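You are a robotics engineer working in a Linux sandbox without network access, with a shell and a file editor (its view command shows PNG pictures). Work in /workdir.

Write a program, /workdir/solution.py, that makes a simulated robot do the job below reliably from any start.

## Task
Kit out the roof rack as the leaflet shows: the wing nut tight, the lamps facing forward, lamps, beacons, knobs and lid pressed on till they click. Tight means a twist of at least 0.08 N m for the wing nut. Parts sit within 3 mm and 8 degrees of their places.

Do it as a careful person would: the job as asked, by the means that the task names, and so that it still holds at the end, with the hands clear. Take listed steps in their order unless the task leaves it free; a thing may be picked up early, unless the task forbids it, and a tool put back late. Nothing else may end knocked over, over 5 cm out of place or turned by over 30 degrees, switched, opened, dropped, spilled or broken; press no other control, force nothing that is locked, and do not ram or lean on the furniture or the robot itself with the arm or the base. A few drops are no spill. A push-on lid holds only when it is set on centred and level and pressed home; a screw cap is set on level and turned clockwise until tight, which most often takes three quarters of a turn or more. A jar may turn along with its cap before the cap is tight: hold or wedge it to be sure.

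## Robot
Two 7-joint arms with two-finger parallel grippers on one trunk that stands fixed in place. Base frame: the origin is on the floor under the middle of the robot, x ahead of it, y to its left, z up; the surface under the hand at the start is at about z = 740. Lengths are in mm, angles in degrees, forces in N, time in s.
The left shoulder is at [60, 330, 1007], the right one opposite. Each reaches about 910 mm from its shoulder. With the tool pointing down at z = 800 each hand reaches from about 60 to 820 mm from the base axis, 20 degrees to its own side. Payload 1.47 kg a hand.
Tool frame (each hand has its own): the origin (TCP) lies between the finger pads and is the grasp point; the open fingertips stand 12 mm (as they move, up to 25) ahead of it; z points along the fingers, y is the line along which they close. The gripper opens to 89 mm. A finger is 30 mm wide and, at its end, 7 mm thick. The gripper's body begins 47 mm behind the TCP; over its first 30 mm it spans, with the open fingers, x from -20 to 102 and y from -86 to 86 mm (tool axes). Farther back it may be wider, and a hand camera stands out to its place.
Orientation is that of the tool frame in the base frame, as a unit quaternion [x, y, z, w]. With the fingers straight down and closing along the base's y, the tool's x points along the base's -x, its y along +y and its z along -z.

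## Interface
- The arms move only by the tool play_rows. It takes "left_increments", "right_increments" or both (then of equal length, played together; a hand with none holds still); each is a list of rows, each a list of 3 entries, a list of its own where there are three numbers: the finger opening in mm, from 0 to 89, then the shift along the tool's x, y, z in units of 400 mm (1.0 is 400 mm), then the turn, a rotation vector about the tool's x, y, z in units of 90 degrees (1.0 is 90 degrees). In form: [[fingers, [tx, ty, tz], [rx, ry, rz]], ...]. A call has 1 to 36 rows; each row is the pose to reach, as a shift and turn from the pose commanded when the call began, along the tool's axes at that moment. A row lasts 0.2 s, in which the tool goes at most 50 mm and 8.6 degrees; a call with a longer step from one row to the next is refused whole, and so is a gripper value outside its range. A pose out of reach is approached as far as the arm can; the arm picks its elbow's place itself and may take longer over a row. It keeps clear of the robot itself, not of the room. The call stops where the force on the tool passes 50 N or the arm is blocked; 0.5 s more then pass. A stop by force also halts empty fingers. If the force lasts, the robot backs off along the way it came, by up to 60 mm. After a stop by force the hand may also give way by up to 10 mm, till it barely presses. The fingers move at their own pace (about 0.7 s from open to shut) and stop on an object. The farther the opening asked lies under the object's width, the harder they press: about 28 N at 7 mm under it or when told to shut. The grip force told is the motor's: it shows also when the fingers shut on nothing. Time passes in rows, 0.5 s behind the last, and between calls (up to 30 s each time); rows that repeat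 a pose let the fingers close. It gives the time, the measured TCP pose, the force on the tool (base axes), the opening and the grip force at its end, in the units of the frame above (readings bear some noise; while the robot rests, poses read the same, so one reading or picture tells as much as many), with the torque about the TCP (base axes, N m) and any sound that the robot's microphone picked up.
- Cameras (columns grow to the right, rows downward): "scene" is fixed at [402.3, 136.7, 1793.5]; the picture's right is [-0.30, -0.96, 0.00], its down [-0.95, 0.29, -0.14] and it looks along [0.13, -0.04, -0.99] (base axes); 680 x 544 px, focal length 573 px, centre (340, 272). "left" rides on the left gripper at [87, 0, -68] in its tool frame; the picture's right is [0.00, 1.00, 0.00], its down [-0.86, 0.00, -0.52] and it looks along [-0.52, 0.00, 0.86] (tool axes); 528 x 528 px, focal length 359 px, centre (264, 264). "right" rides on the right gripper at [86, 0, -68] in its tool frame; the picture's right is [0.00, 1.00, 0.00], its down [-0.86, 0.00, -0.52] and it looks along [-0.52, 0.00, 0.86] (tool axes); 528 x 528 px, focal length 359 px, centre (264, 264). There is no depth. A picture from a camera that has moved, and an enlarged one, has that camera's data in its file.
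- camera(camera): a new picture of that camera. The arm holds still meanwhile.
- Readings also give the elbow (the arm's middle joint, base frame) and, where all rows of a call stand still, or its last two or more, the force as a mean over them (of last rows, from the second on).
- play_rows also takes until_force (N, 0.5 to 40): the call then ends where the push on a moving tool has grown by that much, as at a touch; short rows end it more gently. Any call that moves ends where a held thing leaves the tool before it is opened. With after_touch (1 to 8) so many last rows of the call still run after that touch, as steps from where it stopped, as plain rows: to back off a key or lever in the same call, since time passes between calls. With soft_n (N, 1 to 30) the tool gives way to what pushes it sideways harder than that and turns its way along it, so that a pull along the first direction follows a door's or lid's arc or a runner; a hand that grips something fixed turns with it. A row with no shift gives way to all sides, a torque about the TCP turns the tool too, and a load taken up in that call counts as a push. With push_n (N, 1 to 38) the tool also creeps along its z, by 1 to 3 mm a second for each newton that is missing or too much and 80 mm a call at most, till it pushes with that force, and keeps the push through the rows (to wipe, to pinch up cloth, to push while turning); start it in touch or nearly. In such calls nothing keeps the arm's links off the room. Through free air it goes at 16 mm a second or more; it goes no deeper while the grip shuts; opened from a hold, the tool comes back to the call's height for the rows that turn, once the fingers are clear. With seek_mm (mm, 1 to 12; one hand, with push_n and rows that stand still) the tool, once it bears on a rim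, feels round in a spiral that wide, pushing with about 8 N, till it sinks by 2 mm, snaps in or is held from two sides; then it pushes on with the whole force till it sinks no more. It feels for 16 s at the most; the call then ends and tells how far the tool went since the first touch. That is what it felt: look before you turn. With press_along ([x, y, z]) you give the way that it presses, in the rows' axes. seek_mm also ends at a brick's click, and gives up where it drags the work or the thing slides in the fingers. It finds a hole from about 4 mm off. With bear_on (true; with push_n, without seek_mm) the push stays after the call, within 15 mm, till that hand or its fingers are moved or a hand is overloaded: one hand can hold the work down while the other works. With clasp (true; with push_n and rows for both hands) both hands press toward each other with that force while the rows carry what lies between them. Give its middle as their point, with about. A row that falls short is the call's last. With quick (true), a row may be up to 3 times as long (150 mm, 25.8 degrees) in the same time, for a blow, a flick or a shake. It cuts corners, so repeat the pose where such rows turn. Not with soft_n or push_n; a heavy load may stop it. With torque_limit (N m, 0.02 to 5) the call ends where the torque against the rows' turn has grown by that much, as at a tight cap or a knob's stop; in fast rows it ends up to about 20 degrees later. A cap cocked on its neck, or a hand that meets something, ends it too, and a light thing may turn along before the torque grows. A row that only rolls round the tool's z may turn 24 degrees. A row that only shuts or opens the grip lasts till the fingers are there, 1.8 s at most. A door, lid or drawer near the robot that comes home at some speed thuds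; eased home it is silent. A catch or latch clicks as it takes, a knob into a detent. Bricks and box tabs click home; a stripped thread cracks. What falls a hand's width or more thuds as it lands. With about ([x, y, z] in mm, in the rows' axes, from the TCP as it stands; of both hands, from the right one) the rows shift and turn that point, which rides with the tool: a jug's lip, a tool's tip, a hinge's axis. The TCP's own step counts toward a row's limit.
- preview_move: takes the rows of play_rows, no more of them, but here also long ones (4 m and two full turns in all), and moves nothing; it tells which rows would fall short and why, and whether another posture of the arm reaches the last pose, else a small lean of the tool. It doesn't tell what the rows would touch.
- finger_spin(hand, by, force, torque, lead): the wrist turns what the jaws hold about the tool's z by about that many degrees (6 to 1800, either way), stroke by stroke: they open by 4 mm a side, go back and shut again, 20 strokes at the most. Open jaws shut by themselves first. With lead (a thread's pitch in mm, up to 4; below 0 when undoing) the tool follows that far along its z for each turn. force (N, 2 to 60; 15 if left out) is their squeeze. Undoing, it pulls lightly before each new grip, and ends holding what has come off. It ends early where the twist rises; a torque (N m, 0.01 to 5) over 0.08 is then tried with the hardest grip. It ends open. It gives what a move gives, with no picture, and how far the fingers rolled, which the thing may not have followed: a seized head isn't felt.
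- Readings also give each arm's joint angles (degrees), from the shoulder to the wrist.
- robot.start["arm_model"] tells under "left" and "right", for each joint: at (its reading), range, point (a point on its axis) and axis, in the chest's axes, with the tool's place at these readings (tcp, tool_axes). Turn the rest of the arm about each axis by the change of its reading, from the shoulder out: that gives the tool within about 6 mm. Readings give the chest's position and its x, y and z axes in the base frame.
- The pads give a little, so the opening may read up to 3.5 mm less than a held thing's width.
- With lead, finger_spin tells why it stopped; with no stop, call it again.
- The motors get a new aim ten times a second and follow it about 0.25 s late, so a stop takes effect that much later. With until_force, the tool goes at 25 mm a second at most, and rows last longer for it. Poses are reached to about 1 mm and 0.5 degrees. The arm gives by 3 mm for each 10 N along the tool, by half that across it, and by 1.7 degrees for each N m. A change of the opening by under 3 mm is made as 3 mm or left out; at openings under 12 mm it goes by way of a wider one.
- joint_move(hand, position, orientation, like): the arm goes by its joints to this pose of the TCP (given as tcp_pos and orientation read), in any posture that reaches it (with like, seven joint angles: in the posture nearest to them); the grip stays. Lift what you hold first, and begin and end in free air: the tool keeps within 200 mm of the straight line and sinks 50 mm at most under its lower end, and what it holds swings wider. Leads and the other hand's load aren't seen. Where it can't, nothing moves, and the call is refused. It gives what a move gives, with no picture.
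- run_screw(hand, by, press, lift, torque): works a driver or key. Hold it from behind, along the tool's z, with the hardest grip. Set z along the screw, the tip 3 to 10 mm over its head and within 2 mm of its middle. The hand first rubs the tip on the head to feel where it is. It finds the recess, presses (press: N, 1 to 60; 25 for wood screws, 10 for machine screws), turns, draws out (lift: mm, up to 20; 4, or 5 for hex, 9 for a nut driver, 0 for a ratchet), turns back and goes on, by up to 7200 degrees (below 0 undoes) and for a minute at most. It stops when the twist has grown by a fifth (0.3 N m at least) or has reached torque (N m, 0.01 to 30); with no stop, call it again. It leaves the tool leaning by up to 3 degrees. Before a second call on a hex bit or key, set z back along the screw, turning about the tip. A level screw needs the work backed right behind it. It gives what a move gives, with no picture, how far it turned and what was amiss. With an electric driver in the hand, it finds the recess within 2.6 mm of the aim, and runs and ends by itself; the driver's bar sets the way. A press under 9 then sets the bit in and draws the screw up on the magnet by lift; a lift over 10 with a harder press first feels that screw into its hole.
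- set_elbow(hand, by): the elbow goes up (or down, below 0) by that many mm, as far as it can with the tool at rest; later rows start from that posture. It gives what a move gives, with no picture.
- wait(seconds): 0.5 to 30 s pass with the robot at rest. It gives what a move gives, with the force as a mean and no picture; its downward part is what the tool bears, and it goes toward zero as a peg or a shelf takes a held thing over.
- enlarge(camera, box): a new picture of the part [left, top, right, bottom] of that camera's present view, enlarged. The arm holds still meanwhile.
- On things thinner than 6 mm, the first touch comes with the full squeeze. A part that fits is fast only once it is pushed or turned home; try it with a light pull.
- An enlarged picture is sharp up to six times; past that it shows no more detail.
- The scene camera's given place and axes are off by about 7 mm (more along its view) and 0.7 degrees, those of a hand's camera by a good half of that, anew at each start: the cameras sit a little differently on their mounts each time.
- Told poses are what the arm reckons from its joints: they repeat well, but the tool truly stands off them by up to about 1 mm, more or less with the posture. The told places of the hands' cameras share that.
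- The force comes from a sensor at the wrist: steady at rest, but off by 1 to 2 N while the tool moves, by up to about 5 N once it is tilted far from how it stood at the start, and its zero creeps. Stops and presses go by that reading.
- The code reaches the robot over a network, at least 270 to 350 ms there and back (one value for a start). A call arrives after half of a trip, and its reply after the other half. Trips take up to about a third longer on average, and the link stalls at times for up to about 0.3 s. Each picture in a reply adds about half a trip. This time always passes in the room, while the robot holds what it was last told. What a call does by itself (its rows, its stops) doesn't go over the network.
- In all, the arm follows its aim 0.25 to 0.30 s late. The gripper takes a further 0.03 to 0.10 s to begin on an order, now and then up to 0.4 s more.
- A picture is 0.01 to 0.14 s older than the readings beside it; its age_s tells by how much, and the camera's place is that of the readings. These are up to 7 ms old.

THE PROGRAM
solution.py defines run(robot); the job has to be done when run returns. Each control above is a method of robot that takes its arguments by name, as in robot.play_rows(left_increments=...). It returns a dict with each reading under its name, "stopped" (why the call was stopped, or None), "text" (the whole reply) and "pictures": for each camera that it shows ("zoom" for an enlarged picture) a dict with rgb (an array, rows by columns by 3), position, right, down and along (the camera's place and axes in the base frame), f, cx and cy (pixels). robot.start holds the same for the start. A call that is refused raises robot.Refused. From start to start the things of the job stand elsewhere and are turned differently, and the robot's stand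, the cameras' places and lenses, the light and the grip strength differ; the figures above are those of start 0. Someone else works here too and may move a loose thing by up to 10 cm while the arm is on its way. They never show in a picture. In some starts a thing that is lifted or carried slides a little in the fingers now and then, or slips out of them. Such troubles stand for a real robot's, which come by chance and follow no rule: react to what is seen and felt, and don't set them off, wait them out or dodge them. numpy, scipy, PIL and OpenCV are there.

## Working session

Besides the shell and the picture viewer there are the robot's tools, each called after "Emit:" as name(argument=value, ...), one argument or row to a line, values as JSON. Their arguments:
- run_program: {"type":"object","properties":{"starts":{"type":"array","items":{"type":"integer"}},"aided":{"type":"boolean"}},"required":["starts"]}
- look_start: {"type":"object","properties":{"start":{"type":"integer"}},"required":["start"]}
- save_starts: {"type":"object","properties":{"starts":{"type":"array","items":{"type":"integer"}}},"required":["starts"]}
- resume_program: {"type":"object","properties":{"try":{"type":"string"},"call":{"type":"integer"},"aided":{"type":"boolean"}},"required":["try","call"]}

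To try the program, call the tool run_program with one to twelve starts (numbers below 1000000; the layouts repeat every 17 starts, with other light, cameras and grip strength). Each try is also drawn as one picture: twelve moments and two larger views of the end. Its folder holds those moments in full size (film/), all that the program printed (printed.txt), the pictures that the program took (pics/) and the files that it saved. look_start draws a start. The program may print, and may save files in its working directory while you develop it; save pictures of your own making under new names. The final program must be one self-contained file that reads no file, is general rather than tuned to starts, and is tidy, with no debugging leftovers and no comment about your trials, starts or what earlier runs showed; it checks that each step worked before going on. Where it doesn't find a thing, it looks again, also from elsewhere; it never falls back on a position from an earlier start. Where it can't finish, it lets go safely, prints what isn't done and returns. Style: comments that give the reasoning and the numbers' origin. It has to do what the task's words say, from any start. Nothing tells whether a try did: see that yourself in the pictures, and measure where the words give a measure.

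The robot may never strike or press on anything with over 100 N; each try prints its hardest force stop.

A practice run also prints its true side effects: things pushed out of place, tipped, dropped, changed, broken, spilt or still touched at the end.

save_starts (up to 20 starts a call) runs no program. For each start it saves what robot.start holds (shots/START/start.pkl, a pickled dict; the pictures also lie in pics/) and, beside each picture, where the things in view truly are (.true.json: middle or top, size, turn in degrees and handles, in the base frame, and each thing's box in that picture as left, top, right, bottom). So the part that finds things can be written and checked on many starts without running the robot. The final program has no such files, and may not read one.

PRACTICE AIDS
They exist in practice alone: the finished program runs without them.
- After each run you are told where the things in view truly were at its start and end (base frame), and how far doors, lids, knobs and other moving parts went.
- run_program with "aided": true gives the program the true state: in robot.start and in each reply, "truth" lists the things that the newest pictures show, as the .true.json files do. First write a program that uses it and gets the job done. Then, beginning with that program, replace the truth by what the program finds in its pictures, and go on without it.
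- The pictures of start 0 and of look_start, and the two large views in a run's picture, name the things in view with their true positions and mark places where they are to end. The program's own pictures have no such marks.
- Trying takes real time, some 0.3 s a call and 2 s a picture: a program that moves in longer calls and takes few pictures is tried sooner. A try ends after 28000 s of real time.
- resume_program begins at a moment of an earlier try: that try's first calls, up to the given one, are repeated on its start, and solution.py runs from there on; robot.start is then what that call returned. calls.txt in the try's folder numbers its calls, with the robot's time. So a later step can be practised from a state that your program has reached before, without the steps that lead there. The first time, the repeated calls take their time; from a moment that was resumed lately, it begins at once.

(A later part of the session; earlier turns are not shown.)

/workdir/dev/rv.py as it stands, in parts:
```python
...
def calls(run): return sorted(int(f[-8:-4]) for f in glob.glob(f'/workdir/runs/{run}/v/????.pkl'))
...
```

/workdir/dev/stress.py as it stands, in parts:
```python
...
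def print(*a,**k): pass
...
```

```bash
cd /workdir; awk -F'[# ]' '$2>=1125' runs/045_start161/log.txt | grep -v "    \. [lr] " | cut -c1-230; grep -n "heard" runs/045_start161/log.txt | cut -c1-260
```

```text
#1126 t2437 r3186/299 glance 1126 [ 0.41 -1.45  0.71 -0.1  -0.   -0.07] 0.81 500.53
#1129 t2442 r3194/300 look lamp [1127, 1129] [485.34 -35.82 800.67] tilt 0.0 yaw 1 c0.91 e0.66  ('spot lamp', [0.3, -37.8, 1.7], 0, -90.0)
#1129 t2442 r3194/300 home? lamp [ 0.39 -0.31  1.94  0.    0.    0.98]
#1133 t2454 r3209/302 rack again [ 0.18  1.31  1.76 -0.01  0.47  0.21] [0.6, 0.59, 0.55]
#1133 t2454 r3209/302 inspect wing nut [1131, 1133] [671.65  49.71 808.1 ] tilt 0.0 yaw 0 c0.44 e0.56 [ 0.4   0.17  0.52 -0.   -0.   -0.13] ('wing nut', [0.7, 1.7, 1.1], 0, 0.0)
#1133 t2454 r3209/302 inspect knob [1131, 1133] [629.51 -30.52 799.04] tilt 0.0 yaw 5 c0.62 e0.71 [-0.83 -1.01  4.27  0.   -0.    4.62] ('ladder knob', [-0.5, 0.5, 3.0], 0, 120.0)
#1133 t2454 r3210/302 inspect knob [1131, 1133] [700.98 -30.65 798.8 ] tilt 0.0 yaw -1 c0.58 e0.67 [-1.37 -1.23  4.02 -0.   -0.   -0.67] ('ladder knob', [-1.0, 0.3, 2.8], 0, 100.0)
#1133 t2454 r3210/302 inspect beacon [1131, 1133] [731.85  90.4  795.6 ] tilt 0.0 yaw 3 c0.42 e0.54 [ 0.64 -0.21  1.87  0.   -0.    2.9 ] ('beacon', [0.8, 1.4, 1.6], 0, -21.0)
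#1133 t2454 r3210/302 inspect beacon [1131, 1133] [730.78 -45.64 794.62] tilt 0.0 yaw 1 c0.53 e0.57 [-0.58 -0.25  0.9   0.   -0.    0.54] ('beacon', [-0.2, 1.4, 0.6], 0, -177.0)
#1133 t2454 r3210/302 inspect lid [1131, 1133] [580.95  66.34 795.73] tilt 0.0 yaw 90 c0.85 e0.60 [-0.28  1.91 -1.65 -0.    0.   -0.26] ('cooler lid', [-0.0, 3.3, -1.3], 0, -90.0)
#1133 t2454 r3210/302 inspect extinguisher [1131, 1133] [581.8  -35.07 792.02] tilt 0.0 yaw -96 c0.52 e0.62 [ 0.45  0.49 -0.56  0.   -0.   -5.57] ('model fire extinguisher', [0.8, 1.9, 0.0], 0, -90.0)
#1133 t2454 r3210/303 inspect gas bottle [1131, 1133] [581.52   5.34 792.34] tilt 0.0 yaw -2 c0.75 e0.64 [ 0.21  0.91 -1.13  0.    0.   -2.53] ('model gas bottle', [0.5, 2.3, 0.3], 0, 16.0)
#1133 t2454 r3210/303 inspect red can [1131, 1133] [527.86  71.83 793.76] tilt 0.0 yaw -91 c0.88 e0.63 [ 0.64 -0.54  0.68 -0.   -0.   -0.87] ('model jerry can', [0.9, -0.2, 1.8], 0, -90.0)
#1133 t2454 r3210/303 inspect green can [1131, 1133] [527.55  21.12 795.1 ] tilt 3.1 yaw -91 c0.78 e0.68 [ 0.27 -1.25  2.02 -0.92 -2.96 -0.59] ('model jerry can', [0.6, 0.1, 3.1], 0, -90.0)
#1133 t2454 r3210/303 inspect blue can [1131, 1133] [527.4  -29.16 793.73] tilt 0.0 yaw -91 c0.84 e0.60 [ 0.06 -1.53  0.65 -0.   -0.   -1.3 ] ('model jerry can', [0.4, -0.2, 1.7], 0, -90.0)
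#1133 t2454 r3210/303 inspect lamp [1131, 1133] [485.83  78.49 801.86] tilt 0.0 yaw 3 c0.93 e0.64 [ 0.61 -0.83  3.13  0.    0.    2.49] ('model jerry can', [-41.2, 6.5, 9.9], 0, -90.0)
#1133 t2454 r3210/303 inspect lamp [1131, 1133] [485.51  40.63 801.99] tilt 0.0 yaw 4 c0.96 e0.61 [ 0.25 -0.69  3.26 -0.    0.    3.79] ('spot lamp', [0.5, 38.6, 3.0], 0, -90.0)
#1133 t2454 r3211/303 inspect lamp [1131, 1133] [485.52   2.55 801.95] tilt 0.0 yaw -3 c0.91 e0.64 [ 0.21 -0.77  3.22  0.    0.   -2.71] ('spot lamp', [0.5, 0.6, 3.0], 0, -90.0)
#1133 t2454 r3211/303 inspect lamp [1131, 1133] [485.52 -35.25 802.05] tilt 0.0 yaw -2 c0.86 e0.67 [ 0.17 -0.57  3.32  0.    0.   -1.79] ('spot lamp', [0.5, -37.2, 3.0], 0, -90.0)
#1133 t2454 r3211/303 === STEP 4 knob
#1135 t2459 r3216/304 glance 1135 [ 0.65 -0.49  0.78  0.34  0.1  -0.04] 0.71 677.37
#1139 t2467 r3225/305 look knob [1136, 1139] [630.33 -30.98 797.54] tilt 0.0 yaw -3 c0.86 e0.87  ('ladder knob', [0.3, 0.0, 1.5], 0, 120.0)
#1139 t2467 r3225/305 home? knob [-0.02 -1.47  2.77 -0.    0.   -3.24]
#1147 t2484 r3255/305 pressed False 0 [-2.81  2.61 -1.04] 0.0
#1155 t2499 r3281/305 pressed False 2 [-4.81  3.41 -1.04] 0.0
#1163 t2515 r3311/305 pressed False -2 [-1.51  0.81 -0.94] 0.0
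#1168 t2525 r3322/306 rack again [ 0.1   0.18  1.3  -0.09  0.34 -0.05] [0.59, 0.59, 0.54]
#1170 t2528 r3325/307 glance 1170 [ 0.57 -0.8   0.6   0.34  0.13  0.07] 0.69 696.22
#1174 t2536 r3333/308 look knob [1171, 1174] [630.45 -30.99 797.32] tilt 0.0 yaw -4 c0.86 e0.87  ('ladder knob', [0.5, 0.0, 1.3], 0, 119.0)
#1174 t2536 r3333/308 home? knob [ 0.05 -1.65  2.54 -0.    0.   -3.8 ]
#1182 t2553 r3361/308 pressed False 0 [-3.12  1.89 -0.92] 0.0
#1190 t2568 r3392/308 pressed False 2 [-4.02  2.29 -0.82] 0.0
#1198 t2584 r3428/308 pressed False -2 [-1.22  1.49 -1.02] 0.0
#1203 t2594 r3441/310 rack again [ 0.04 -0.38  1.36 -0.17  0.29  0.02] [0.59, 0.59, 0.54]
#1205 t2597 r3445/310 glance 1205 [ 0.4  -0.29  0.81  0.35  0.13  0.08] 0.72 682.47
#1208 t2603 r3451/311 look knob [1206, 1208] [630.35 -31.11 797.32] tilt 0.0 yaw 9 c0.96 e0.79  ('ladder knob', [0.4, -0.1, 1.3], 0, 116.0)
#1208 t2603 r3451/311 home? knob [-0.11 -1.4   2.55  0.    0.   -6.49]
#1216 t2623 r3484/312 pressed False 0 [-3.81  2.01 -0.93] 0.0
#1224 t2638 r3516/312 pressed False 2 [-4.71  2.61 -0.83] 0.0
#1232 t2654 r3546/312 pressed False -2 [-1.61  1.01 -0.73] 0.0
#1237 t2664 r3559/313 rack again [0.19 0.26 0.37 0.51 0.16 0.01] [0.59, 0.58, 0.53]
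#1239 t2667 r3562/314 glance 1239 [ 0.37 -0.84  0.99  0.34  0.13  0.01] 0.71 693.99
#1242 t2672 r3568/315 look knob [1240, 1242] [630.5  -31.07 797.21] tilt 0.0 yaw -40 c0.96 e0.80  ('ladder knob', [0.5, -0.1, 1.2], 0, 119.0)
#1242 t2672 r3568/315 home? knob [-0.15 -1.61  2.43  0.    0.    4.86]
#1242 t2672 r3568/315 === STEP 5 knob
#1244 t2677 r3573/315 glance 1244 [-1.11 -0.65  0.01 -0.07  0.1  -0.32] 0.52 395.25
#1248 t2684 r3581/316 look knob [1245, 1248] [702.24 -31.4  797.4 ] tilt 0.0 yaw -17 c0.96 e0.87  ('ladder knob', [0.2, -0.4, 1.4], 0, 100.0)
#1248 t2684 r3581/316 home? knob [-0.41 -2.    2.62  0.   -0.   -2.24]
#1257 t2709 r3626/317 pressed False 0 [-3.01 -0.95 -2.12] 0.0
#1265 t2725 r3664/317 pressed False 2 [-5.81 -2.85 -2.02] 0.0
#1273 t2741 r3697/317 pressed False -2 [-0.41 -1.35 -1.92] 0.0
#1278 t2751 r3709/318 rack again [ 0.38 -0.74  0.2  -0.09  0.07 -0.11] [0.76, 0.76, 0.75]
#1280 t2755 r3713/319 glance 1280 [-0.28  0.33  0.34 -0.    0.08  0.14] 0.7 664.13
#1284 t2763 r3721/320 look knob [1281, 1284] [702.62 -30.1  796.2 ] tilt 0.0 yaw 23 c0.94 e0.90  ('ladder knob', [0.6, 0.9, 0.2], 0, 99.0)
#1284 t2763 r3721/320 home? knob [-0.31  0.21  1.42 -0.    0.   -7.24]
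#1284 t2763 r3721/320 === STEP 9 lid
#1286 t2767 r3725/320 glance 1286 [-0.12 -0.12 -0.15 -0.05  0.1  -0.08] 0.79 1062.02
#1289 t2772 r3731/321 look lid [1287, 1289] [581.53  63.02 796.08] tilt 0.8 yaw 90 c0.82 e0.86  ('cooler lid', [0.5, 0.0, -0.9], 0, -90.0)
#1289 t2772 r3731/321 home? lid [-0.82  0.59 -1.3   0.82  0.12  0.01]
#1289 t2772 r3731/321 === STEP 15 lamp
#1291 t2775 r3735/321 glance 1291 [-0.37  0.37 -0.07 -0.05 -0.1   0.04] 0.79 688.69
#1294 t2781 r3743/323 look lamp [1292, 1294] [486.05  79.21 799.46] tilt 0.0 yaw 1 c0.98 e0.71  ('model jerry can', [-41.0, 8.2, 7.5], 0, -90.0)
#1294 t2781 r3743/323 home? lamp [-0.01  0.26  0.74  0.   -0.    0.67]
#1294 t2781 r3743/323 === STEP 16 lamp
#1296 t2785 r3746/324 glance 1296 [ 0.02  0.36  0.   -0.04  0.01 -0.03] 0.84 944.99
#1299 t2790 r3753/325 look lamp [1297, 1299] [486.01  41.19 799.29] tilt 0.0 yaw 0 c0.98 e0.77  ('spot lamp', [1.0, 39.2, 0.3], 0, -90.0)
#1299 t2790 r3753/325 home? lamp [ 0.    0.24  0.56 -0.   -0.    0.23]
#1299 t2790 r3753/325 === STEP 17 lamp
#1301 t2794 r3757/326 glance 1301 [-0.4   0.66 -0.1  -0.09 -0.14  0.05] 0.75 773.51
#1304 t2800 r3764/328 look lamp [1302, 1304] [485.9    3.18 799.25] tilt 0.0 yaw -0 c0.98 e0.69  ('spot lamp', [0.9, 1.2, 0.2], 0, -90.0)
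#1304 t2800 r3764/328 home? lamp [-0.07  0.23  0.52  0.    0.   -0.26]
#1304 t2800 r3764/328 === STEP 18 lamp
#1306 t2803 r3767/328 glance 1306 [ 0.14  0.21  0.03 -0.03  0.02 -0.02] 0.83 825.98
#1309 t2808 r3774/330 look lamp [1307, 1309] [485.87 -35.01 798.98] tilt 0.0 yaw 1 c1.00 e0.73  ('spot lamp', [0.9, -37.0, -0.0], 0, -90.0)
#1309 t2808 r3774/330 home? lamp [-0.05  0.04  0.25 -0.    0.    0.8 ]
#1310 t2814 r3778/330 === END 19
419:#362 t808 r1168/86    . l [632.2 -30.5 826.5] tilt [ 0.6 -0.4] gap 0.0 21.8 F [-2.   0.9 17.8] M [0.01, 0.05, 0.01]  heard: snap
508:#442 t974 r1416/102    . r [703.  -29.9 825.5] tilt [0.6 0.3] gap 0.0 21.5 F [-0.4 -0.5 15.5] M [0.01, 0.0, -0.01]  heard: snap
690:#597 t1327 r1885/151    . l [732.1  87.9 830.6] tilt [0.7 0.1] gap 0.0 22.2 F [-2.9  1.7 18.3] M [0.02, 0.14, 0.02]  heard: snap
757:#652 t1444 r2020/163    . r [732.1 -44.9 829.6] tilt [4.2 2.2] gap 0.0 22.3 F [-2.3 -1.5 17.4] M [-0.04, 0.11, 0.0]  heard: snap
856:#734 t1604 r2238/178    . r [581.3  64.9 827. ] tilt [0.3 0.3] gap 0.0 22.1 F [-0.2 -0.8 16.4] M [0.06, 0.1, 0.0]  heard: snap
1105:#932 t2012 r2703/232    . r [486.   79.9 838.5] tilt [-0.1  0. ] gap 0.0 22.2 F [ 0.3 -1.8 17.2] M [-0.05, 0.23, -0.02]  heard: snap
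1191:#1003 t2180 r2902/271    . r [484.6  41.8 838.6] tilt [ 0.1 -0.2] gap 0.0 22.2 F [ 0.9 -1.6 17.6] M [-0.1, 0.22, 0.01]  heard: snap
1258:#1058 t2298 r3037/284    . r [485.4   3.3 838. ] tilt [0.3 0.5] gap 0.0 21.8 F [-0.1 -2.4 18.7] M [-0.06, 0.21, 0.01]  heard: snap
1328:#1117 t2419 r3163/297    . l [485.3 -36.5 839.6] tilt [ 0.3 -0.6] gap 0.0 21.8 F [ 0.   2.  17.2] M [0.02, 0.07, 0.0]  heard: snap
```

```bash
cd /workdir; awk -F'[# ]' '$2>=490 && $2<=540' runs/045_start161/log.txt | cut -c1-250
```

```text
#490 t1081 r1553/120    . r [449.2 165.5 805. ] tilt [54.1  0.2] gap 22.8 0.0 F [-0.6 -0.1 -0.4] M [0.08, -0.03, 0.03]  
#491 t1085 r1558/120    . r [460.4 142.  846.3] tilt [ 9.9 11.1] gap 88.8 0.1 F [-0.2 -0.2  0.5] M [0.01, -0.01, 0.0]  
#492 t1085 r1559/120 glance 492 [-0.06  0.01 -0.34 -0.01 -0.02 -0.  ] 0.85 194.99
#494 t1090 r1565/120    . r [474.  172.3 850.7] tilt [-0.3 -0. ] gap 88.8 0.1 F [-0.3  0.1  0.3] M [-0.01, -0.04, 0.01]  
#495 t1090 r1567/121 look beacon [493, 495] [467.72 164.8  759.87] tilt 0.0 yaw 9 c0.98 e0.87  ('beacon', [0.7, 0.8, -0.1], 0, -176.0)
#495 t1090 r1567/121 home? beacon [-264.26   74.35  -33.86   -0.      0.     -6.48]
#495 t1090 r1569/123 move beacon left 8.75 15.5 True [ 467.72  164.8   779.95  101.31 -148.78   -0.  ] [ 731.96   90.38  813.81 -173.87  -46.57   -0.  ]
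#496 t1099 r1576/123    . r [ 269.  -510.7 1045. ] tilt [-0.2  0.1] gap 88.8 0.0 F [-0.3 -0.2  0.1] M [0.02, -0.06, 0.0]  
#497 t1103 r1580/123    . l [466.  163.1 814.6] tilt [-0.2  0.1] gap 88.8 0.1 F [-0.8 -0.2  0.2] M [0.01, -0.12, 0.0]  
#498 t1103 r1581/123 hover beacon [498] [467.71 164.57 759.91] tilt 0.0 yaw 68 c1.00 e0.85 [-0.01 -0.22  0.04  0.01 -0.01 -0.05] ('beacon', [0.7, 0.6, -0.1], 0, -176.0)
#499 t1105 r1582/123    . l [468.8 165.2 806.7] tilt [0.2 0.3] gap 22.8 0.0 F [ 0.2  0.2 -0.1] M [-0.05, 0.01, -0.01]  
#500 t1107 r1584/123    . l [467.4 164.1 779.2] tilt [-0.3 -0. ] gap 22.8 0.0 F [ 0.2  0.  -0.1] M [0.0, 0.02, -0.01]  
#501 t1108 r1585/123    . l [467.3 164.1 779.4] tilt [-0.3 -0. ] gap 16.0 21.0 F [ 0.2 -0.1  0. ] M [-0.01, 0.02, 0.01]  
#502 t1110 r1588/123    . l [468.3 165.3 806.7] tilt [-0.3 -0. ] gap 16.0 21.3 F [ 0.   0.2 -0.2] M [-0.03, -0.01, 0.0]  
#503 t1115 r1596/123    . l [732.1  91.4 833.5] tilt [ 0.4 -0. ] gap 16.0 20.9 F [ 0.7  0.6 -0.3] M [-0.09, 0.08, 0.01]  
#504 t1115 r1597/123   slid? (0.52, 0.8) (0.52, 0.8)
#504 t1115 r1597/123 held beacon [504] [732.1   91.11 814.46] tilt 0.3 yaw -150 c0.52 e0.80 [ 0.16  0.15 -0.27  0.04 -0.47 -0.  ] ('beacon', [0.1, -0.9, 0.5], 0, -35.0)
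#505 t1115 r1599/124 glance 505 [ 0.41  0.58  0.35 -0.02  0.    0.17] 0.44 381.85
#505 t1115 r1599/124   wide [ 4.54  1.73  3.59 -0.16 -0.06 -0.04] 0.5 362.68
#506 t1118 r1602/124    . l [732.2  91.6 825.6] tilt [ 0.4 -0. ] gap 16.0 21.3 F [ 0.   0.4 -0.1] M [-0.06, 0.0, 0.0]  
#507 t1119 r1604/124    . l [732.2  91.3 822.4] tilt [0.4 0.6] gap 16.0 21.7 F [ 0.  -0.2 -0.1] M [0.03, -0.01, 0.0]  
#508 t1121 r1608/124    . l [732.8  91.8 820.6] tilt [ 0.4 -0. ] gap 16.0 21.6 F [-0.1 -0.1  0. ] M [0.0, -0.03, 0.0] stopped in row 5 (left hand): the force on the tool changed by as much as was asked 
#508 t1121 r1608/124 high [-0.44  0.12  7.33  0.16 -0.16 -0.25]
#509 t1123 r1615/124    . l [733.2  91.6 820.6] tilt [ 0.6 -0.1] gap 16.0 21.0 F [-1.5  0.5  6.2] M [-0.04, 0.0, 0.0]  
#509 t1123 r1615/124 high [-0.79  0.59  7.33  0.33  0.03 -0.36]
#510 t1125 r1621/124    . l [733.2  91.7 820.5] tilt [ 0.9 -0.2] gap 16.0 21.3 F [0.4 0.5 8.9] M [-0.03, -0.05, 0.0]  
#510 t1125 r1621/124 high [-0.92  0.65  7.23  0.61  0.19 -0.36]
#511 t1125 r1622/124   slid? (0.53, 0.77) (0.53, 0.74)
#511 t1125 r1622/124 held beacon [511] [733.35  90.98 801.29] tilt 1.0 yaw -150 c0.53 e0.77 [ 0.12  0.01 -0.06 -0.03 -1.06 -0.  ] ('beacon', [-0.6, -1.0, 0.3], 1, -35.0)
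#511 t1125 r1622/124 high [-0.7   1.    7.23  0.63 -0.8  -0.33]
#512 t1136 r1650/124    . l [736.5  94.  814.8] tilt [ 0.6 -0.7] gap 16.0 21.6 F [-0.4  0.3  1.7] M [-0.03, -0.01, 0.0] stopped in row 2 (left hand): it sank and bears again, or is held from two sides the left tool went since the first touch: [3.2, 2
#512 t1136 r1650/124 high [-4.6   0.51  1.59  0.88 -1.29 -0.37]
#512 t1136 r1650/124 mounted beacon False
#513 t1138 r1652/124    . l [736.4  94.1 814.8] tilt [ 1.  -0.5] gap 20.4 0.0 F [-0.1  0.4 -0.3] M [-0.06, -0.02, -0.01]  
#514 t1139 r1653/124    . l [736.9  94.6 842. ] tilt [ 1.1 -0.4] gap 20.4 0.1 F [-0.1  0.4  0. ] M [-0.06, -0.02, 0.0]  
#515 t1142 r1656/124    . l [735.7  94.  845.2] tilt [ 0.1 -0.1] gap 0.0 20.9 F [ 0.1  0.  -0.7] M [0.0, -0.01, 0.0]  
#516 t1143 r1657/124    . l [737.1  93.3 835.8] tilt [ 0.1 -0.2] gap 0.0 20.7 F [-0.1 -0.1  0.1] M [0.0, -0.03, 0.0]  
#517 t1146 r1659/124    . l [736.2  93.7 824.5] tilt [-0.3  0.2] gap 0.0 21.0 F [-0.1  0.2 -0.1] M [-0.05, -0.02, 0.01]  
#517 t1146 r1659/124 pressed False 0 [-0.45 -0.05 -6.53] 0.0
#518 t1148 r1660/124    . l [736.3  94.1 850.9] tilt [ 0.2 -0. ] gap 0.0 21.2 F [ 0.  -0.1 -0.4] M [0.0, -0.01, -0.01]  
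#519 t1149 r1662/124    . l [656.7  96.4 982.4] tilt [-0.3 -0.3] gap 88.8 0.0 F [-0.1 -0.1 -0.6] M [0.01, -0.03, 0.0]  
#521 t1156 r1670/125    . l [502.2  -7.8 969.8] tilt [ 25.1 -14. ] gap 88.8 0.0 F [ 0.   0.3 -0.2] M [-0.05, 0.01, -0.02]  
#522 t1156 r1672/126 rack again [-0.39 -1.32  2.59  0.01 -0.06  0.11] [0.64, 0.67, 0.66]
#523 t1160 r1676/126    . l [709.7  94.9 882.2] tilt [14.  -5.1] gap 88.8 0.0 F [ 0.1 -0.1 -0.3] M [0.01, 0.02, 0.01]  
#524 t1160 r1677/126 glance 524 [-0.23  1.01 -0.33  0.03 -0.01 -0.12] 0.84 230.21
#526 t1167 r1682/127    . l [718.8 107.6 881.9] tilt [13.9 -4.6] gap 88.8 0.1 F [-0.4  0.3 -0.5] M [-0.05, -0.06, 0.0]  
#527 t1169 r1684/127    . l [718.8 108.6 880.9] tilt [14.  -5.1] gap 88.8 0.0 F [-0.3  0.3 -0.1] M [-0.04, -0.03, 0.0]  
#528 t1169 r1685/127 look beacon [525, 528] [731.5   90.89 782.12] tilt 132.3 yaw -96 c0.09 e0.39  ('spare wheel', [60.5, 42.9, -1.9], 0, -68.0)
#529 t1172 r1688/128    . l [699.1 194.9 999.7] tilt [14.1 -4.9] gap 88.8 0.1 F [ 0.1 -0.2 -0.3] M [0.03, 0.02, 0.01]  
#531 t1179 r1693/128    . l [ 645.    48.1 1001.6] tilt [27.2 -9.4] gap 88.8 0.1 F [ 0.3  0.4 -0.5] M [-0.06, 0.03, -0.02]  
#533 t1183 r1699/130    . l [758.6 169.4 842.2] tilt [14.5 -3.3] gap 88.8 0.0 F [ 0.  -0.2  0.3] M [0.0, 0.0, 0.0]  
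#534 t1183 r1700/130 glance 534 [-0.86 -0.07 -0.04 -0.    0.   -0.01] 0.66 79.86
#536 t1190 r1706/131    . l [761.8 186.2 840.9] tilt [14.4 -2.8] gap 88.8 0.1 F [ 0.1  0.  -0.5] M [0.0, 0.0, 0.0]  
#537 t1191 r1707/131    . l [761.  186.7 839.5] tilt [14.5 -3.4] gap 88.8 0.0 F [ 0.1  0.1 -0.6] M [-0.03, 0.0, 0.0]  
#538 t1191 r1709/131 look beacon [535, 538] [785.17 174.4  749.7 ] tilt 92.3 yaw 127 c0.95 e0.88  ('beacon', [0.2, -0.6, 1.7], 93, -70.0)
#538 t1191 r1709/131 home? beacon [ 64.16  88.87 -32.59  28.17 -87.88   4.29]
#538 t1191 r1718/141 move beacon left 45.74 15.5 False [ 792.05  176.99  773.   -172.15  -31.36  -26.13] [ 469.81  174.47  779.72 -119.27 -119.27  -15.7 ]
#539 t1205 r1730/141    . l [792.  178.  806.2] tilt [15.7  5.9] gap 88.8 0.1 F [ 0.3 -0.2 -0.3] M [0.03, 0.03, 0.03]  
#540 t1205 r1731/141 hover beacon [540] [785.38 174.48 749.67] tilt 92.2 yaw -159 c0.95 e0.64 [ 0.21  0.09 -0.03 -0.03  0.07  0.16] ('beacon', [0.4, -0.5, 1.7], 93, -70.0)
```

```bash
cd /workdir; cat src/h_eyes.py; ls runs/043_start161/pics | head -5; cat runs/043_start161/pics/$(ls runs/043_start161/pics | grep json | tail -1)
```

```text
# ---------------------------------------------------------------------------------------------
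# Looking: the survey of the table, and close looks at single parts.
# ---------------------------------------------------------------------------------------------

def aimed(R, spot, distance):
    """The tool pose, turned as R, at which the camera looks at a spot from that far."""
    return shift(spot - moved(R @ MOUNT, distance * Z)) @ R


class Eyes:
    """Moves the cameras about and keeps the scene up to date."""

    def __init__(self, robot):
        self.arms = [Arm(robot, side) for side in ('left', 'right')]
        self.scene, self.working = None, None

    def park(self, arm):
        """Out to its own side, where the other arm never comes."""
        aside = pose((turn(Z, 180) @ DOWN)[:3, :3], arm.chain.shoulder * [1, 1.55, 1] + [210, 0, 40])
        if np.linalg.norm(arm.tool[:3, 3] - aside[:3, 3]) > 30:
            arm.travel(aside, Room(self.scene))

    def stand_clear(self):
        for arm in self.arms if self.scene else []:
            with contextlib.suppress(Stuck):
                self.park(arm)

    def travel(self, arm, goal, opening=None):
        if arm is not self.working:
            self.park(self.arms[arm is self.arms[0]])
            self.working = arm
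        arm.travel(goal, Room(self.scene), opening)

    def find_station(self):
        """Finds the rack roughly, from where the hands are or else from higher up and farther out."""
        views = [view for arm in self.arms for view in self.sweep_table(arm)] if self.scene else []
        for step in None, (-40, 0, 60), (60, 60, 0), (60, -120, 0):
            for arm in self.arms:
                if step:
                    arm.move(shift(step) @ arm.tool, 40)
                views.append(arm.picture())
            # The task gives the table's height as about 740.
            rack = find_rack(views, 740)
            if rack is not None:
                self.scene = Scene(rack, find_leaflet(views, rack))
                return
        raise Stuck('the rack is nowhere to be seen')

    def sweep(self, arm, spots, yaw=180):
        """Whole pictures from 330 mm over these spots of the board, given in the station's frame."""
        views, room = [], Room(self.scene)
        for x, y in spots:
            spot = moved(self.scene.station, np.array([x, y, BOARD]))
            # Straight down if the arm can, else more and more on a slant.
            R = turn(Z, yaw) @ DOWN @ turn(Y, 31.16)
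            away = np.cross(spot - arm.chain.shoulder, Z)
            goals = np.array([aimed(turn(away, lean) @ R, spot, 330) for lean in (0, -12, 12, -24, 24, 36, 48)])
            fine = np.isfinite(arm.chain.strain(goals, room) + room.crowding(goals, 89, 89))
            if fine.any():
                self.travel(arm, goals[fine.argmax()], 89)
                views.append(arm.picture())
        return views

    def sweep_table(self, arm, yaw=180):
        side = np.sign(arm.chain.shoulder[1])
        return self.sweep(arm, [(x, side * y) for x, y in ((-130, 260), (120, 260), (120, 70), (-130, 70))], yaw)

    def go_and_see(self, spot, distance, part=None, seen_from=(), arms=None):
        """Brings a camera to where it has a clear view of a spot, from another side than before."""
        room, options = Room(self.scene), []
        hiding = self.scene.relief(part)
        for arm in arms or self.arms:
            away = np.cross(spot - arm.chain.shoulder, Z)
            goals = np.array([aimed(turn(away, lean) @ turn(Z, yaw) @ DOWN, spot, distance)
                              for lean in (0, 15, 30, 45) for yaw in range(0, 360, 20)])
            rays = -(goals @ MOUNT)[:, :3, 2]
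            line = spot + np.arange(12, 90, 3.)[:, None, None] * rays
            price = arm.chain.strain(goals, room) + room.crowding(goals, 89, 89)
            price += 15 * (line[..., 2] < hiding.at(line) + 4).any(0) + np.abs(angle_between(rays, Z) - 35) / 4
            price += np.degrees(np.abs(arm.chain.solve(goals)[0] - arm.joints).max(1)) / 40 + 4 * (arm is not self.working)
            for view in seen_from:
                price += (55 - angle_between(rays, view.pose[:3, 3] - spot)).clip(0) / 2
            options.append((price.min(), arm, goals[price.argmin()]))
        price, arm, goal = min(options, key=lambda option: option[0])
        if not np.isfinite(price):
            raise Stuck('no camera can be brought to a place that has to be seen')
        self.travel(arm, goal, 89)
        return arm

    def feel_height(self, arm, rack):
        """Touches the lamp bar between its pins with shut fingers. Returns the deck's height as
        the arm reckons it, and a picture of the fingers half shut."""
        turns = np.array([rack @ shift(LAMP_PINS[0][0], 0, BAR + fingertip(0)) @ turn(Z, yaw) @ DOWN for yaw in (0, 180)])
        touch = turns[arm.chain.strain(turns, Room(self.scene)).argmin()]
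        self.travel(arm, shift(0, 0, 45) @ touch, 20)
        fingers = arm.picture()
        # The camera may sit 10 mm off along its view, and so may the height that it gives.
        arm.move(shift(0, 0, 15) @ touch, 7, 0)
        if not arm.move(shift(0, 0, -12) @ touch, 1, until_force=3):
            raise Stuck('the lamp bar was not felt where it was seen')
        height = arm.tool[2, 3] - fingertip(arm.gap) - BAR
        arm.move(shift(0, 0, 45) @ touch, 10)
        return height, fingers

    def calibrate(self, arm, views):
        """Finds where the camera sits on this hand. Returns the rack's pose as this arm reckons
        it, and three more pictures of the rack from the sides."""
        arm.lens.mount = find_fingers(views[-2:])
        rack, sides = self.scene.rack, []
        for _ in range(3):
            self.go_and_see(moved(rack, np.array([-30, 0, 0])), 270, seen_from=sides or views[-1:], arms=[arm])
            sides.append(arm.picture())
        rack = fit_rack(sides, [view.behind_jaws for view in sides], rack, [9, 9, 6, 0.2, 0.2, 2], (12, 3, 1.5), True)[0]
        arm.lens.mount, rack, _ = calibrate(views[-2:], sides + views[-2:], rack, 6)
        rack[2, 3], fingers = self.feel_height(arm, rack)
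        arm.lens.mount, rack, share = calibrate(views[-2:] + [fingers], sides + views[-2:], rack, 0.3)
        note('calibrated', arm.side, share, six(rack), six(inverse(MOUNT) @ arm.lens.mount))  # DEV
        if share < 0.35:
            raise Stuck(f'the rack does not fit the pictures of the {arm.side} camera')
        arm.lens.grey = deck_colour(sides + views[-2:], rack)
        return rack, sides

    def survey(self):
        """Calibrates both cameras and looks for all parts."""
        self.find_station()
        views, racks = [], []
        for arm in self.arms:
            own = self.sweep_table(arm)
            rack, sides = self.calibrate(arm, own)
            views, racks = views + own + sides, racks + [rack]
        rack = level_pose(np.mean(racks, 0))
        for arm, own in zip(self.arms, racks):
            arm.lens.offset = (rack - own)[:3, 3]
            arm.tool = shift(arm.lens.offset) @ arm.tool
        self.scene = Scene(rack, find_leaflet(views, rack))
        doubts = {part: self.scene.search(part, views) for part in self.scene.parts}
        note('survey', [(p.kind.name, f and round(float(f.colour), 2)) for p, f in doubts.items()])  # DEV
        for part, found in doubts.items():
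            if found is None or found.colour < SURE:
                with contextlib.suppress(Stuck):
                    self.locate(part, views)

    def glance(self, arm, but=None):
        """Takes a whole picture and marks what it no longer shows in its place. Returns the rack's
        pose as the arm reckons it in this posture. That holds only for the piece in view: the rails
        have edges 3 mm apart, and one corner of the rack says little about the others."""
        scene, view = self.scene, arm.picture()
        veils, spread = [scene.veil(view)], np.array([1.2, 1.2, 0.6, 0.1, 0.1, 0.3])
        rack, found, sought = fit_rack([view], veils, scene.rack, spread, (1.8, 1.2, 0.7))
        note('glance', view.call, six(inverse(scene.rack) @ rack), found / max(sought, 1), sought)  # DEV
        # A rack that has kept its place shows about half of its edges or more.
        if sought > 100 and found < 0.48 * sought:
            wide = fit_rack([view], veils, scene.rack, spread * [5, 5, 1, 1, 1, 6], (10, 3, 1.2, 0.7), True)
            note('  wide', six(inverse(scene.rack) @ wide[0]), wide[1] / max(wide[2], 1), wide[2])  # DEV
            if wide[1] > 1.25 * found:
                (rack, found, sought), scene.rack_doubted = wide, True
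        if sought > 500 and found < 0.4 * sought:
            arm.chain.shunned.append(arm.tool)
            raise Stuck('the rack is no longer where it was')
        for part in scene.others(None):
            if part.place is None and part is not but:
                colour, seen = Finder(scene, part, [view], part.middle).agreement(part.pose)
                if seen > 0.7 and colour < part.faint - 0.1:
                    note('gone', part.kind.name, part.middle, colour)  # DEV
                    part.doubted, part.faint = True, colour
        return rack if found > 0.4 * sought else scene.rack

    def look_at_rack(self):
        """Fits the whole rack in two pictures from high up, starting from its last pose and from
        its grey outline. Returns the pictures."""
        scene, last, views = self.scene, self.scene.rack, []
        for _ in range(2):
            views.append(self.go_and_see(last[:3, 3], 330, seen_from=views).picture(moved(last, DECK), 30))
        fits = []
        for guess, reach in (last, 2), (last, 12), (find_rack(views, scene.table), 12):
            if guess is not None:
                scene.move_rack(guess)
                veils = [scene.veil(view) for view in views]
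                fits.append(fit_rack(views, veils, guess, [9, 9, 0.6, 0.1, 0.1, 3], (reach, 2.5, 1.2, 0.7), reach > 2))
        rack = max(fits, key=lambda fit: fit[1])[0]
        note('rack again', six(inverse(last) @ rack), [round(fit[1] / fit[2], 2) for fit in fits])  # DEV
        scene.move_rack(level_pose(rack, scene.station[2, 3]))
        scene.rack_doubted = False
        return views

    def look_at(self, part):
        """Takes close looks at a part from two sides. Returns whether it is there."""
        spot, radius, views = part.middle, part.kind.shape.radius, []
        for _ in range(2):
            arm = self.go_and_see(spot, 170 + radius, part, views)
            if not views:
                self.glance(arm, part)
            views.append(arm.picture(spot[None], radius + 14))
        found = Finder(self.scene, part, views, spot, least=0).best(part.pose)
        show('look', part, views, found)  # DEV
        part.pose, part.doubted = found.pose if credit(found) > LIKELY else None, False
        if part.pose is None or np.linalg.norm(part.middle - spot) > 4:
            part.faint = -0.1
        return part.pose is not None

    def locate(self, part, views=()):
        """Finds out just how a part lies. If it is not where it was, looks round that place, then
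        all over the table, then all over it again from the other side."""
        if part.pose is not None:
            part.left_at = part.middle
            if self.look_at(part):
                return
        last = part.left_at

        def nearby():
            if last is None:
                return []
            arm = self.go_and_see(last, 330, part)
            first = arm.picture()
            return [first, self.go_and_see(last, 330, part, [first]).picture()]

        for look in (lambda: views, nearby, lambda: [v for arm in self.arms for v in self.sweep_table(arm)],
                     lambda: [v for arm in self.arms for v in self.sweep_table(arm, 90) + self.sweep_table(arm, 270)]):
            pictures, wrong = look(), []
            while pictures and len(wrong) < 3 and self.scene.search(part, pictures, wrong):
                wrong.append(part.middle)
                if self.look_at(part):
                    return
        raise Lost(f'the {part.kind.name} is nowhere to be seen')
000_left.json
000_left.png
000_right.json
000_right.png
000_scene.json
{"position": [482.7, -69.7, 907.6], "right": [0.8342, 0.4853, 0.2622], "down": [0.2928, -0.7924, 0.5352], "along": [0.4674, -0.3697, -0.803], "f": 358.6, "cx": 264.0, "cy": 264.0, "age_s": 0.095}
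```

```bash
cd /workdir; python - <<'E'
import glob
for d in sorted(glob.glob('runs/04[1-5]_start*')):
    L=[l.split() for l in open(d+'/calls.txt')]
    t=[0]+[float(l[1]) for l in L]; dt=[round(b-a,1) for a,b in zip(t,t[1:])]
    # last of the long strokes
    idx=[i for i in range(len(L)-12) if all(L[j][3]=='play_rows' for j in range(i,i+7)) and 7.5<dt[i]<8.4 and 7.5<dt[i-6]<8.4]
    i=idx[-1]; j=i
    while L[j][3]=='play_rows': j+=1
    print(d[5:],i+1,dt[i:j])
E
ls -ld --time-style=full-iso runs/04[0-5]_start*/ | awk '{print $7,$9}'
```

```text
041_start153 244 [7.8, 1.1, 1.5, 2.4, 1.1, 1.5, 3.4, 1.3, 1.2, 1.3, 1.2, 1.3, 1.3, 1.3, 1.2, 1.3, 1.2, 1.3, 1.3, 1.2, 1.3, 1.3, 1.2, 1.3, 1.3, 1.2, 1.3, 1.2, 1.3, 1.3, 1.3, 1.2, 1.3, 1.3, 1.2, 1.3, 1.2, 1.9, 1.4, 1.7, 4.0]
041_start154 221 [7.9, 1.8, 1.5, 2.4, 1.1, 1.3, 2.2, 1.3, 1.2, 1.3, 1.3, 1.3, 1.3, 1.2, 1.3, 1.3, 1.3, 1.2, 1.3, 1.3, 1.3, 1.3, 1.2, 1.3, 1.3, 1.3, 1.2, 1.3, 1.3, 1.3, 1.2, 1.3, 1.3, 1.3, 1.3, 1.2, 1.3, 1.5, 2.4, 3.2]
041_start155 195 [8.0, 1.1, 1.6, 2.5, 1.1, 1.3, 2.9, 1.3, 1.3, 1.3, 1.4, 1.4, 1.3, 1.3, 1.3, 1.3, 1.4, 1.3, 1.3, 1.4, 1.3, 1.3, 1.3, 1.3, 1.3, 1.3, 1.3, 1.5, 1.7, 3.2]
041_start156 285 [7.9, 1.1, 1.4, 2.6, 1.1, 1.6, 4.5, 1.3, 1.3, 1.3, 1.3, 1.3, 1.3, 1.3, 1.4, 1.3, 1.3, 1.3, 1.4, 1.2, 1.4, 1.3, 1.2, 1.3, 1.3, 1.3, 1.3, 1.3, 1.2, 1.4, 1.3, 1.2, 1.3, 1.3, 1.3, 1.3, 1.3, 1.3, 1.4, 1.9, 2.6]
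042_start157 261 [8.2, 1.1, 1.5, 2.6, 1.0, 1.3, 4.0, 1.2, 1.3, 1.3, 1.2, 1.4, 1.2, 1.3, 1.3, 1.2, 1.3, 1.2, 1.3, 1.2, 1.3, 1.2, 1.3, 1.2, 1.4, 1.2, 1.3, 1.8, 1.5, 1.6, 2.4]
042_start158 217 [8.1, 1.1, 1.5, 2.5, 1.1, 1.5, 6.0, 1.5, 1.3, 1.3, 1.3, 1.3, 1.2, 1.3, 1.3, 1.3, 1.3, 1.3, 1.3, 1.3, 1.3, 1.3, 1.3, 1.3, 1.3, 1.3, 1.2, 1.4, 1.2, 1.4, 1.3, 1.2, 1.3, 1.3, 1.3, 1.2, 1.3, 1.4, 1.2, 1.4, 1.2, 1.7, 3.3]
042_start159 207 [7.9, 1.0, 1.5, 2.5, 1.2, 1.8, 3.5, 1.3, 1.2, 1.3, 1.2, 1.3, 1.2, 1.3, 1.2, 1.3, 1.3, 1.3, 1.2, 1.3, 1.2, 1.3, 1.2, 1.3, 1.3, 1.2, 1.3, 1.3, 1.2, 1.3, 1.3, 1.2, 1.9, 1.2, 1.3, 1.6, 2.1]
042_start160 197 [7.9, 1.1, 1.5, 2.5, 1.1, 1.5, 4.9, 1.3, 1.4, 1.3, 1.3, 1.3, 1.3, 1.3, 1.4, 1.3, 1.3, 1.4, 1.3, 1.3, 1.3, 1.4, 1.2, 1.4, 1.3, 1.3, 1.3, 1.3, 1.3, 1.7, 2.7]
043_start161 218 [7.9, 1.0, 1.2, 2.5, 1.1, 1.5, 6.4, 1.3, 1.3, 1.2, 1.2, 1.3, 1.3, 1.2, 1.3, 1.3, 1.2, 1.3, 1.2, 1.3, 1.3, 1.2, 1.3, 1.2, 1.9, 1.3, 1.9, 3.3]
043_start162 198 [7.9, 1.1, 1.4, 2.4, 1.1, 1.4, 2.6, 1.3, 1.2, 1.3, 1.3, 1.3, 1.3, 1.2, 1.3, 1.2, 1.3, 1.2, 1.3, 1.3, 1.3, 1.3, 1.2, 1.3, 1.3, 1.3, 1.3, 1.3, 1.4, 1.7, 3.3]
043_start163 212 [7.9, 1.0, 1.5, 2.5, 1.0, 1.5, 2.3, 1.3, 1.3, 1.2, 1.3, 1.3, 1.2, 1.3, 1.2, 1.3, 1.3, 1.2, 1.3, 1.2, 1.3, 1.3, 1.2, 1.3, 1.2, 1.3, 1.3, 1.3, 1.2, 1.3, 1.3, 1.2, 1.4, 1.2, 1.3, 1.2, 1.7, 3.3]
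043_start164 265 [7.9, 1.1, 1.4, 2.5, 1.2, 1.5, 2.6, 1.3, 1.2, 1.3, 1.3, 1.3, 1.2, 1.3, 1.5, 1.6, 4.0]
044_start165 207 [7.9, 1.2, 1.5, 2.6, 1.1, 1.7, 2.2, 1.2, 1.3, 1.3, 1.3, 1.4, 1.2, 1.3, 1.3, 1.4, 1.2, 1.3, 1.3, 1.3, 1.3, 1.3, 1.2, 1.3, 1.2, 1.3, 1.2, 1.3, 1.3, 1.3, 1.3, 1.3, 1.3, 1.3, 1.3, 1.3, 1.3, 1.3, 1.3, 1.3, 1.3, 1.2, 1.3, 1.5, 1.7, 3.9]
044_start166 213 [7.9, 1.2, 1.5, 2.7, 1.1, 1.5, 7.0, 1.2, 1.3, 1.2, 1.4, 1.3, 1.3, 1.2, 1.3, 1.3, 1.3, 1.2, 1.3, 1.5, 1.2, 1.3, 1.3, 1.3, 1.3, 1.3, 1.2, 1.3, 1.2, 1.3, 1.3, 1.2, 1.3, 1.3, 1.2, 1.3, 1.5, 1.6, 2.6]
044_start167 207 [7.9, 1.1, 1.5, 2.4, 1.0, 1.5, 4.5, 1.3, 1.3, 1.2, 1.3, 1.2, 1.3, 1.3, 1.2, 1.3, 1.3, 1.3, 1.2, 1.2, 1.3, 1.2, 1.3, 1.3, 1.2, 1.3, 1.2, 1.3, 1.2, 1.2, 1.3, 1.3, 1.3, 1.2, 1.3, 1.3, 1.2, 1.3, 1.2, 1.7, 4.4]
044_start168 193 [7.8, 1.1, 1.4, 2.5, 1.0, 1.3, 2.7, 1.2, 1.3, 1.2, 1.3, 1.2, 1.3, 1.4, 1.7, 3.0]
045_start161 194 [7.9, 1.0, 1.5, 2.5, 1.1, 1.5, 5.9, 1.2, 1.3, 1.2, 1.3, 1.3, 1.2, 1.3, 1.3, 1.4, 1.2, 1.3, 1.2, 1.3, 1.3, 1.2, 1.3, 1.3, 1.3, 1.2, 1.3, 1.3, 1.2, 1.3, 1.3, 1.3, 1.5, 1.6, 4.2]
03:18:43.236804057 runs/040_start147/
04:18:09.600954480 runs/041_start153/
04:17:03.784951704 runs/041_start154/
04:17:55.184953872 runs/041_start155/
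04:31:39.020988620 runs/041_start156/
06:01:26.509215856 runs/042_start157/
05:54:52.145199222 runs/042_start158/
05:55:32.425200921 runs/042_start159/
05:57:25.945205709 runs/042_start160/
07:02:07.249369416 runs/043_start161/
06:58:17.713359735 runs/043_start162/
07:05:55.229379032 runs/043_start163/
07:15:37.633403597 runs/043_start164/
08:18:00.021561444 runs/044_start165/
08:16:21.985557309 runs/044_start166/
08:18:58.937563929 runs/044_start167/
08:11:59.169546224 runs/044_start168/
09:25:48.325733039 runs/045_start161/
```

```bash
cd /workdir; grep -h -A6 "it sank\|since the first touch" runs/0[2-4]*/log.txt | grep -E "first touch|high|mounted" | cut -c1-330 | tail -60
```

```text
#394 t894 r1518    . l [685.5  33.8 811. ] tilt [ 0.1 -0.6] gap 15.6 19.9 F [0.  0.7 3.1] M [-0.01, 0.0, 0.02] stopped in row 2 (left hand): it sank and bears again, or is held from two sides the left tool went since the first touch: [-0.2, 3.9, -9.0]
#394 t894 r1518 high [ 2.15  1.99 -1.27 -0.72 -0.6   0.51]
#395 t896 r1525 high [ 2.64  1.58 -1.96 -1.14 -0.85  0.52]
#395 t896 r1525 mounted beacon False
#784 t1726 r3455/261    . l [446.4  10.2 821.5] tilt [0.9 0.2] gap 15.5 21.2 F [-0.1  0.   2.7] M [0.04, 0.02, 0.0] stopped in row 2 (left hand): it sank and bears again, or is held from two sides the left tool went since the first touch: [0.5, 4.2, -6.3]
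#784 t1726 r3455/261 high [-0.47  2.54  4.23 -3.85 -1.04  0.02]
#564 t1282 r1526/161    . r [785.  -95.5 816.2] tilt [19.5  5.7] gap 15.9 19.6 F [1.2 0.1 1. ] M [0.03, 0.1, 0.03] stopped in row 2 (right hand): it sank and bears again, or is held from two sides the right tool went since the first touch: [-0.9, -3.3, -6.9] / heard: snap / stops so far: 3
#564 t1282 r1526/161 high [ 0.3   3.    0.92 -0.32  0.14  0.34]
#564 t1282 r1526/161 mounted beacon True
#454 t978 r1407/117    . r [ 685.6 -104.4  813.2] tilt [0.1 0.4] gap 16.0 20.5 F [0.6 0.  0.7] M [0.0, -0.02, 0.02] stopped in row 2 (right hand): it sank and bears again, or is held from two sides the right tool went since the first touch: [-1.4, -1.2, -5.2] / heard: snap
#454 t978 r1407/117 high [ 0.08  1.6  -0.04 -0.43  0.34  0.3 ]
#454 t978 r1407/117 mounted beacon True
#66 t194 r281/46    . l [623.1  99.6 788.8] tilt [0.3 0.2] gap 86.0 26.7 F [-1.4  1.8  6.2] M [0.1, 0.1, 0.01]  the left tool went since the first touch: [-0.1, 1.5, -0.6]
#66 t194 r281/46 high [ 0.98  1.57 -1.89  0.8   0.28 -1.45]
#66 t194 r281/46 mounted wheel False
#67 t186 r315/42    . l [621.4  -1.3 790.6] tilt [0.1 0.3] gap 86.0 25.7 F [-1.7  0.8  8.2] M [0.24, 0.06, 0.15]  the left tool went since the first touch: [-0.7, 2.1, -0.5]
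#67 t186 r315/42 high [ 0.99  1.96 -1.89  0.76 -0.27 -0.03]
#67 t186 r315/42 mounted wheel False
#407 t932 r1400/93    . l [681.   40.1 814.6] tilt [0.1 0.1] gap 16.0 21.5 F [0.3 0.3 1.2] M [0.0, 0.01, -0.01] stopped in row 2 (left hand): it sank and bears again, or is held from two sides the left tool went since the first touch: [-2.7, -1.0, -5.8]
#407 t932 r1400/93 high [-2.89  0.73  0.22 -0.15  0.31 -0.18]
#407 t932 r1400/93 mounted beacon False
#512 t1136 r1650/124    . l [736.5  94.  814.8] tilt [ 0.6 -0.7] gap 16.0 21.6 F [-0.4  0.3  1.7] M [-0.03, -0.01, 0.0] stopped in row 2 (left hand): it sank and bears again, or is held from two sides the left tool went since the first touch: [3.2, 2.5, -5.7]
#512 t1136 r1650/124 high [-4.6   0.51  1.59  0.88 -1.29 -0.37]
#512 t1136 r1650/124 mounted beacon False
```

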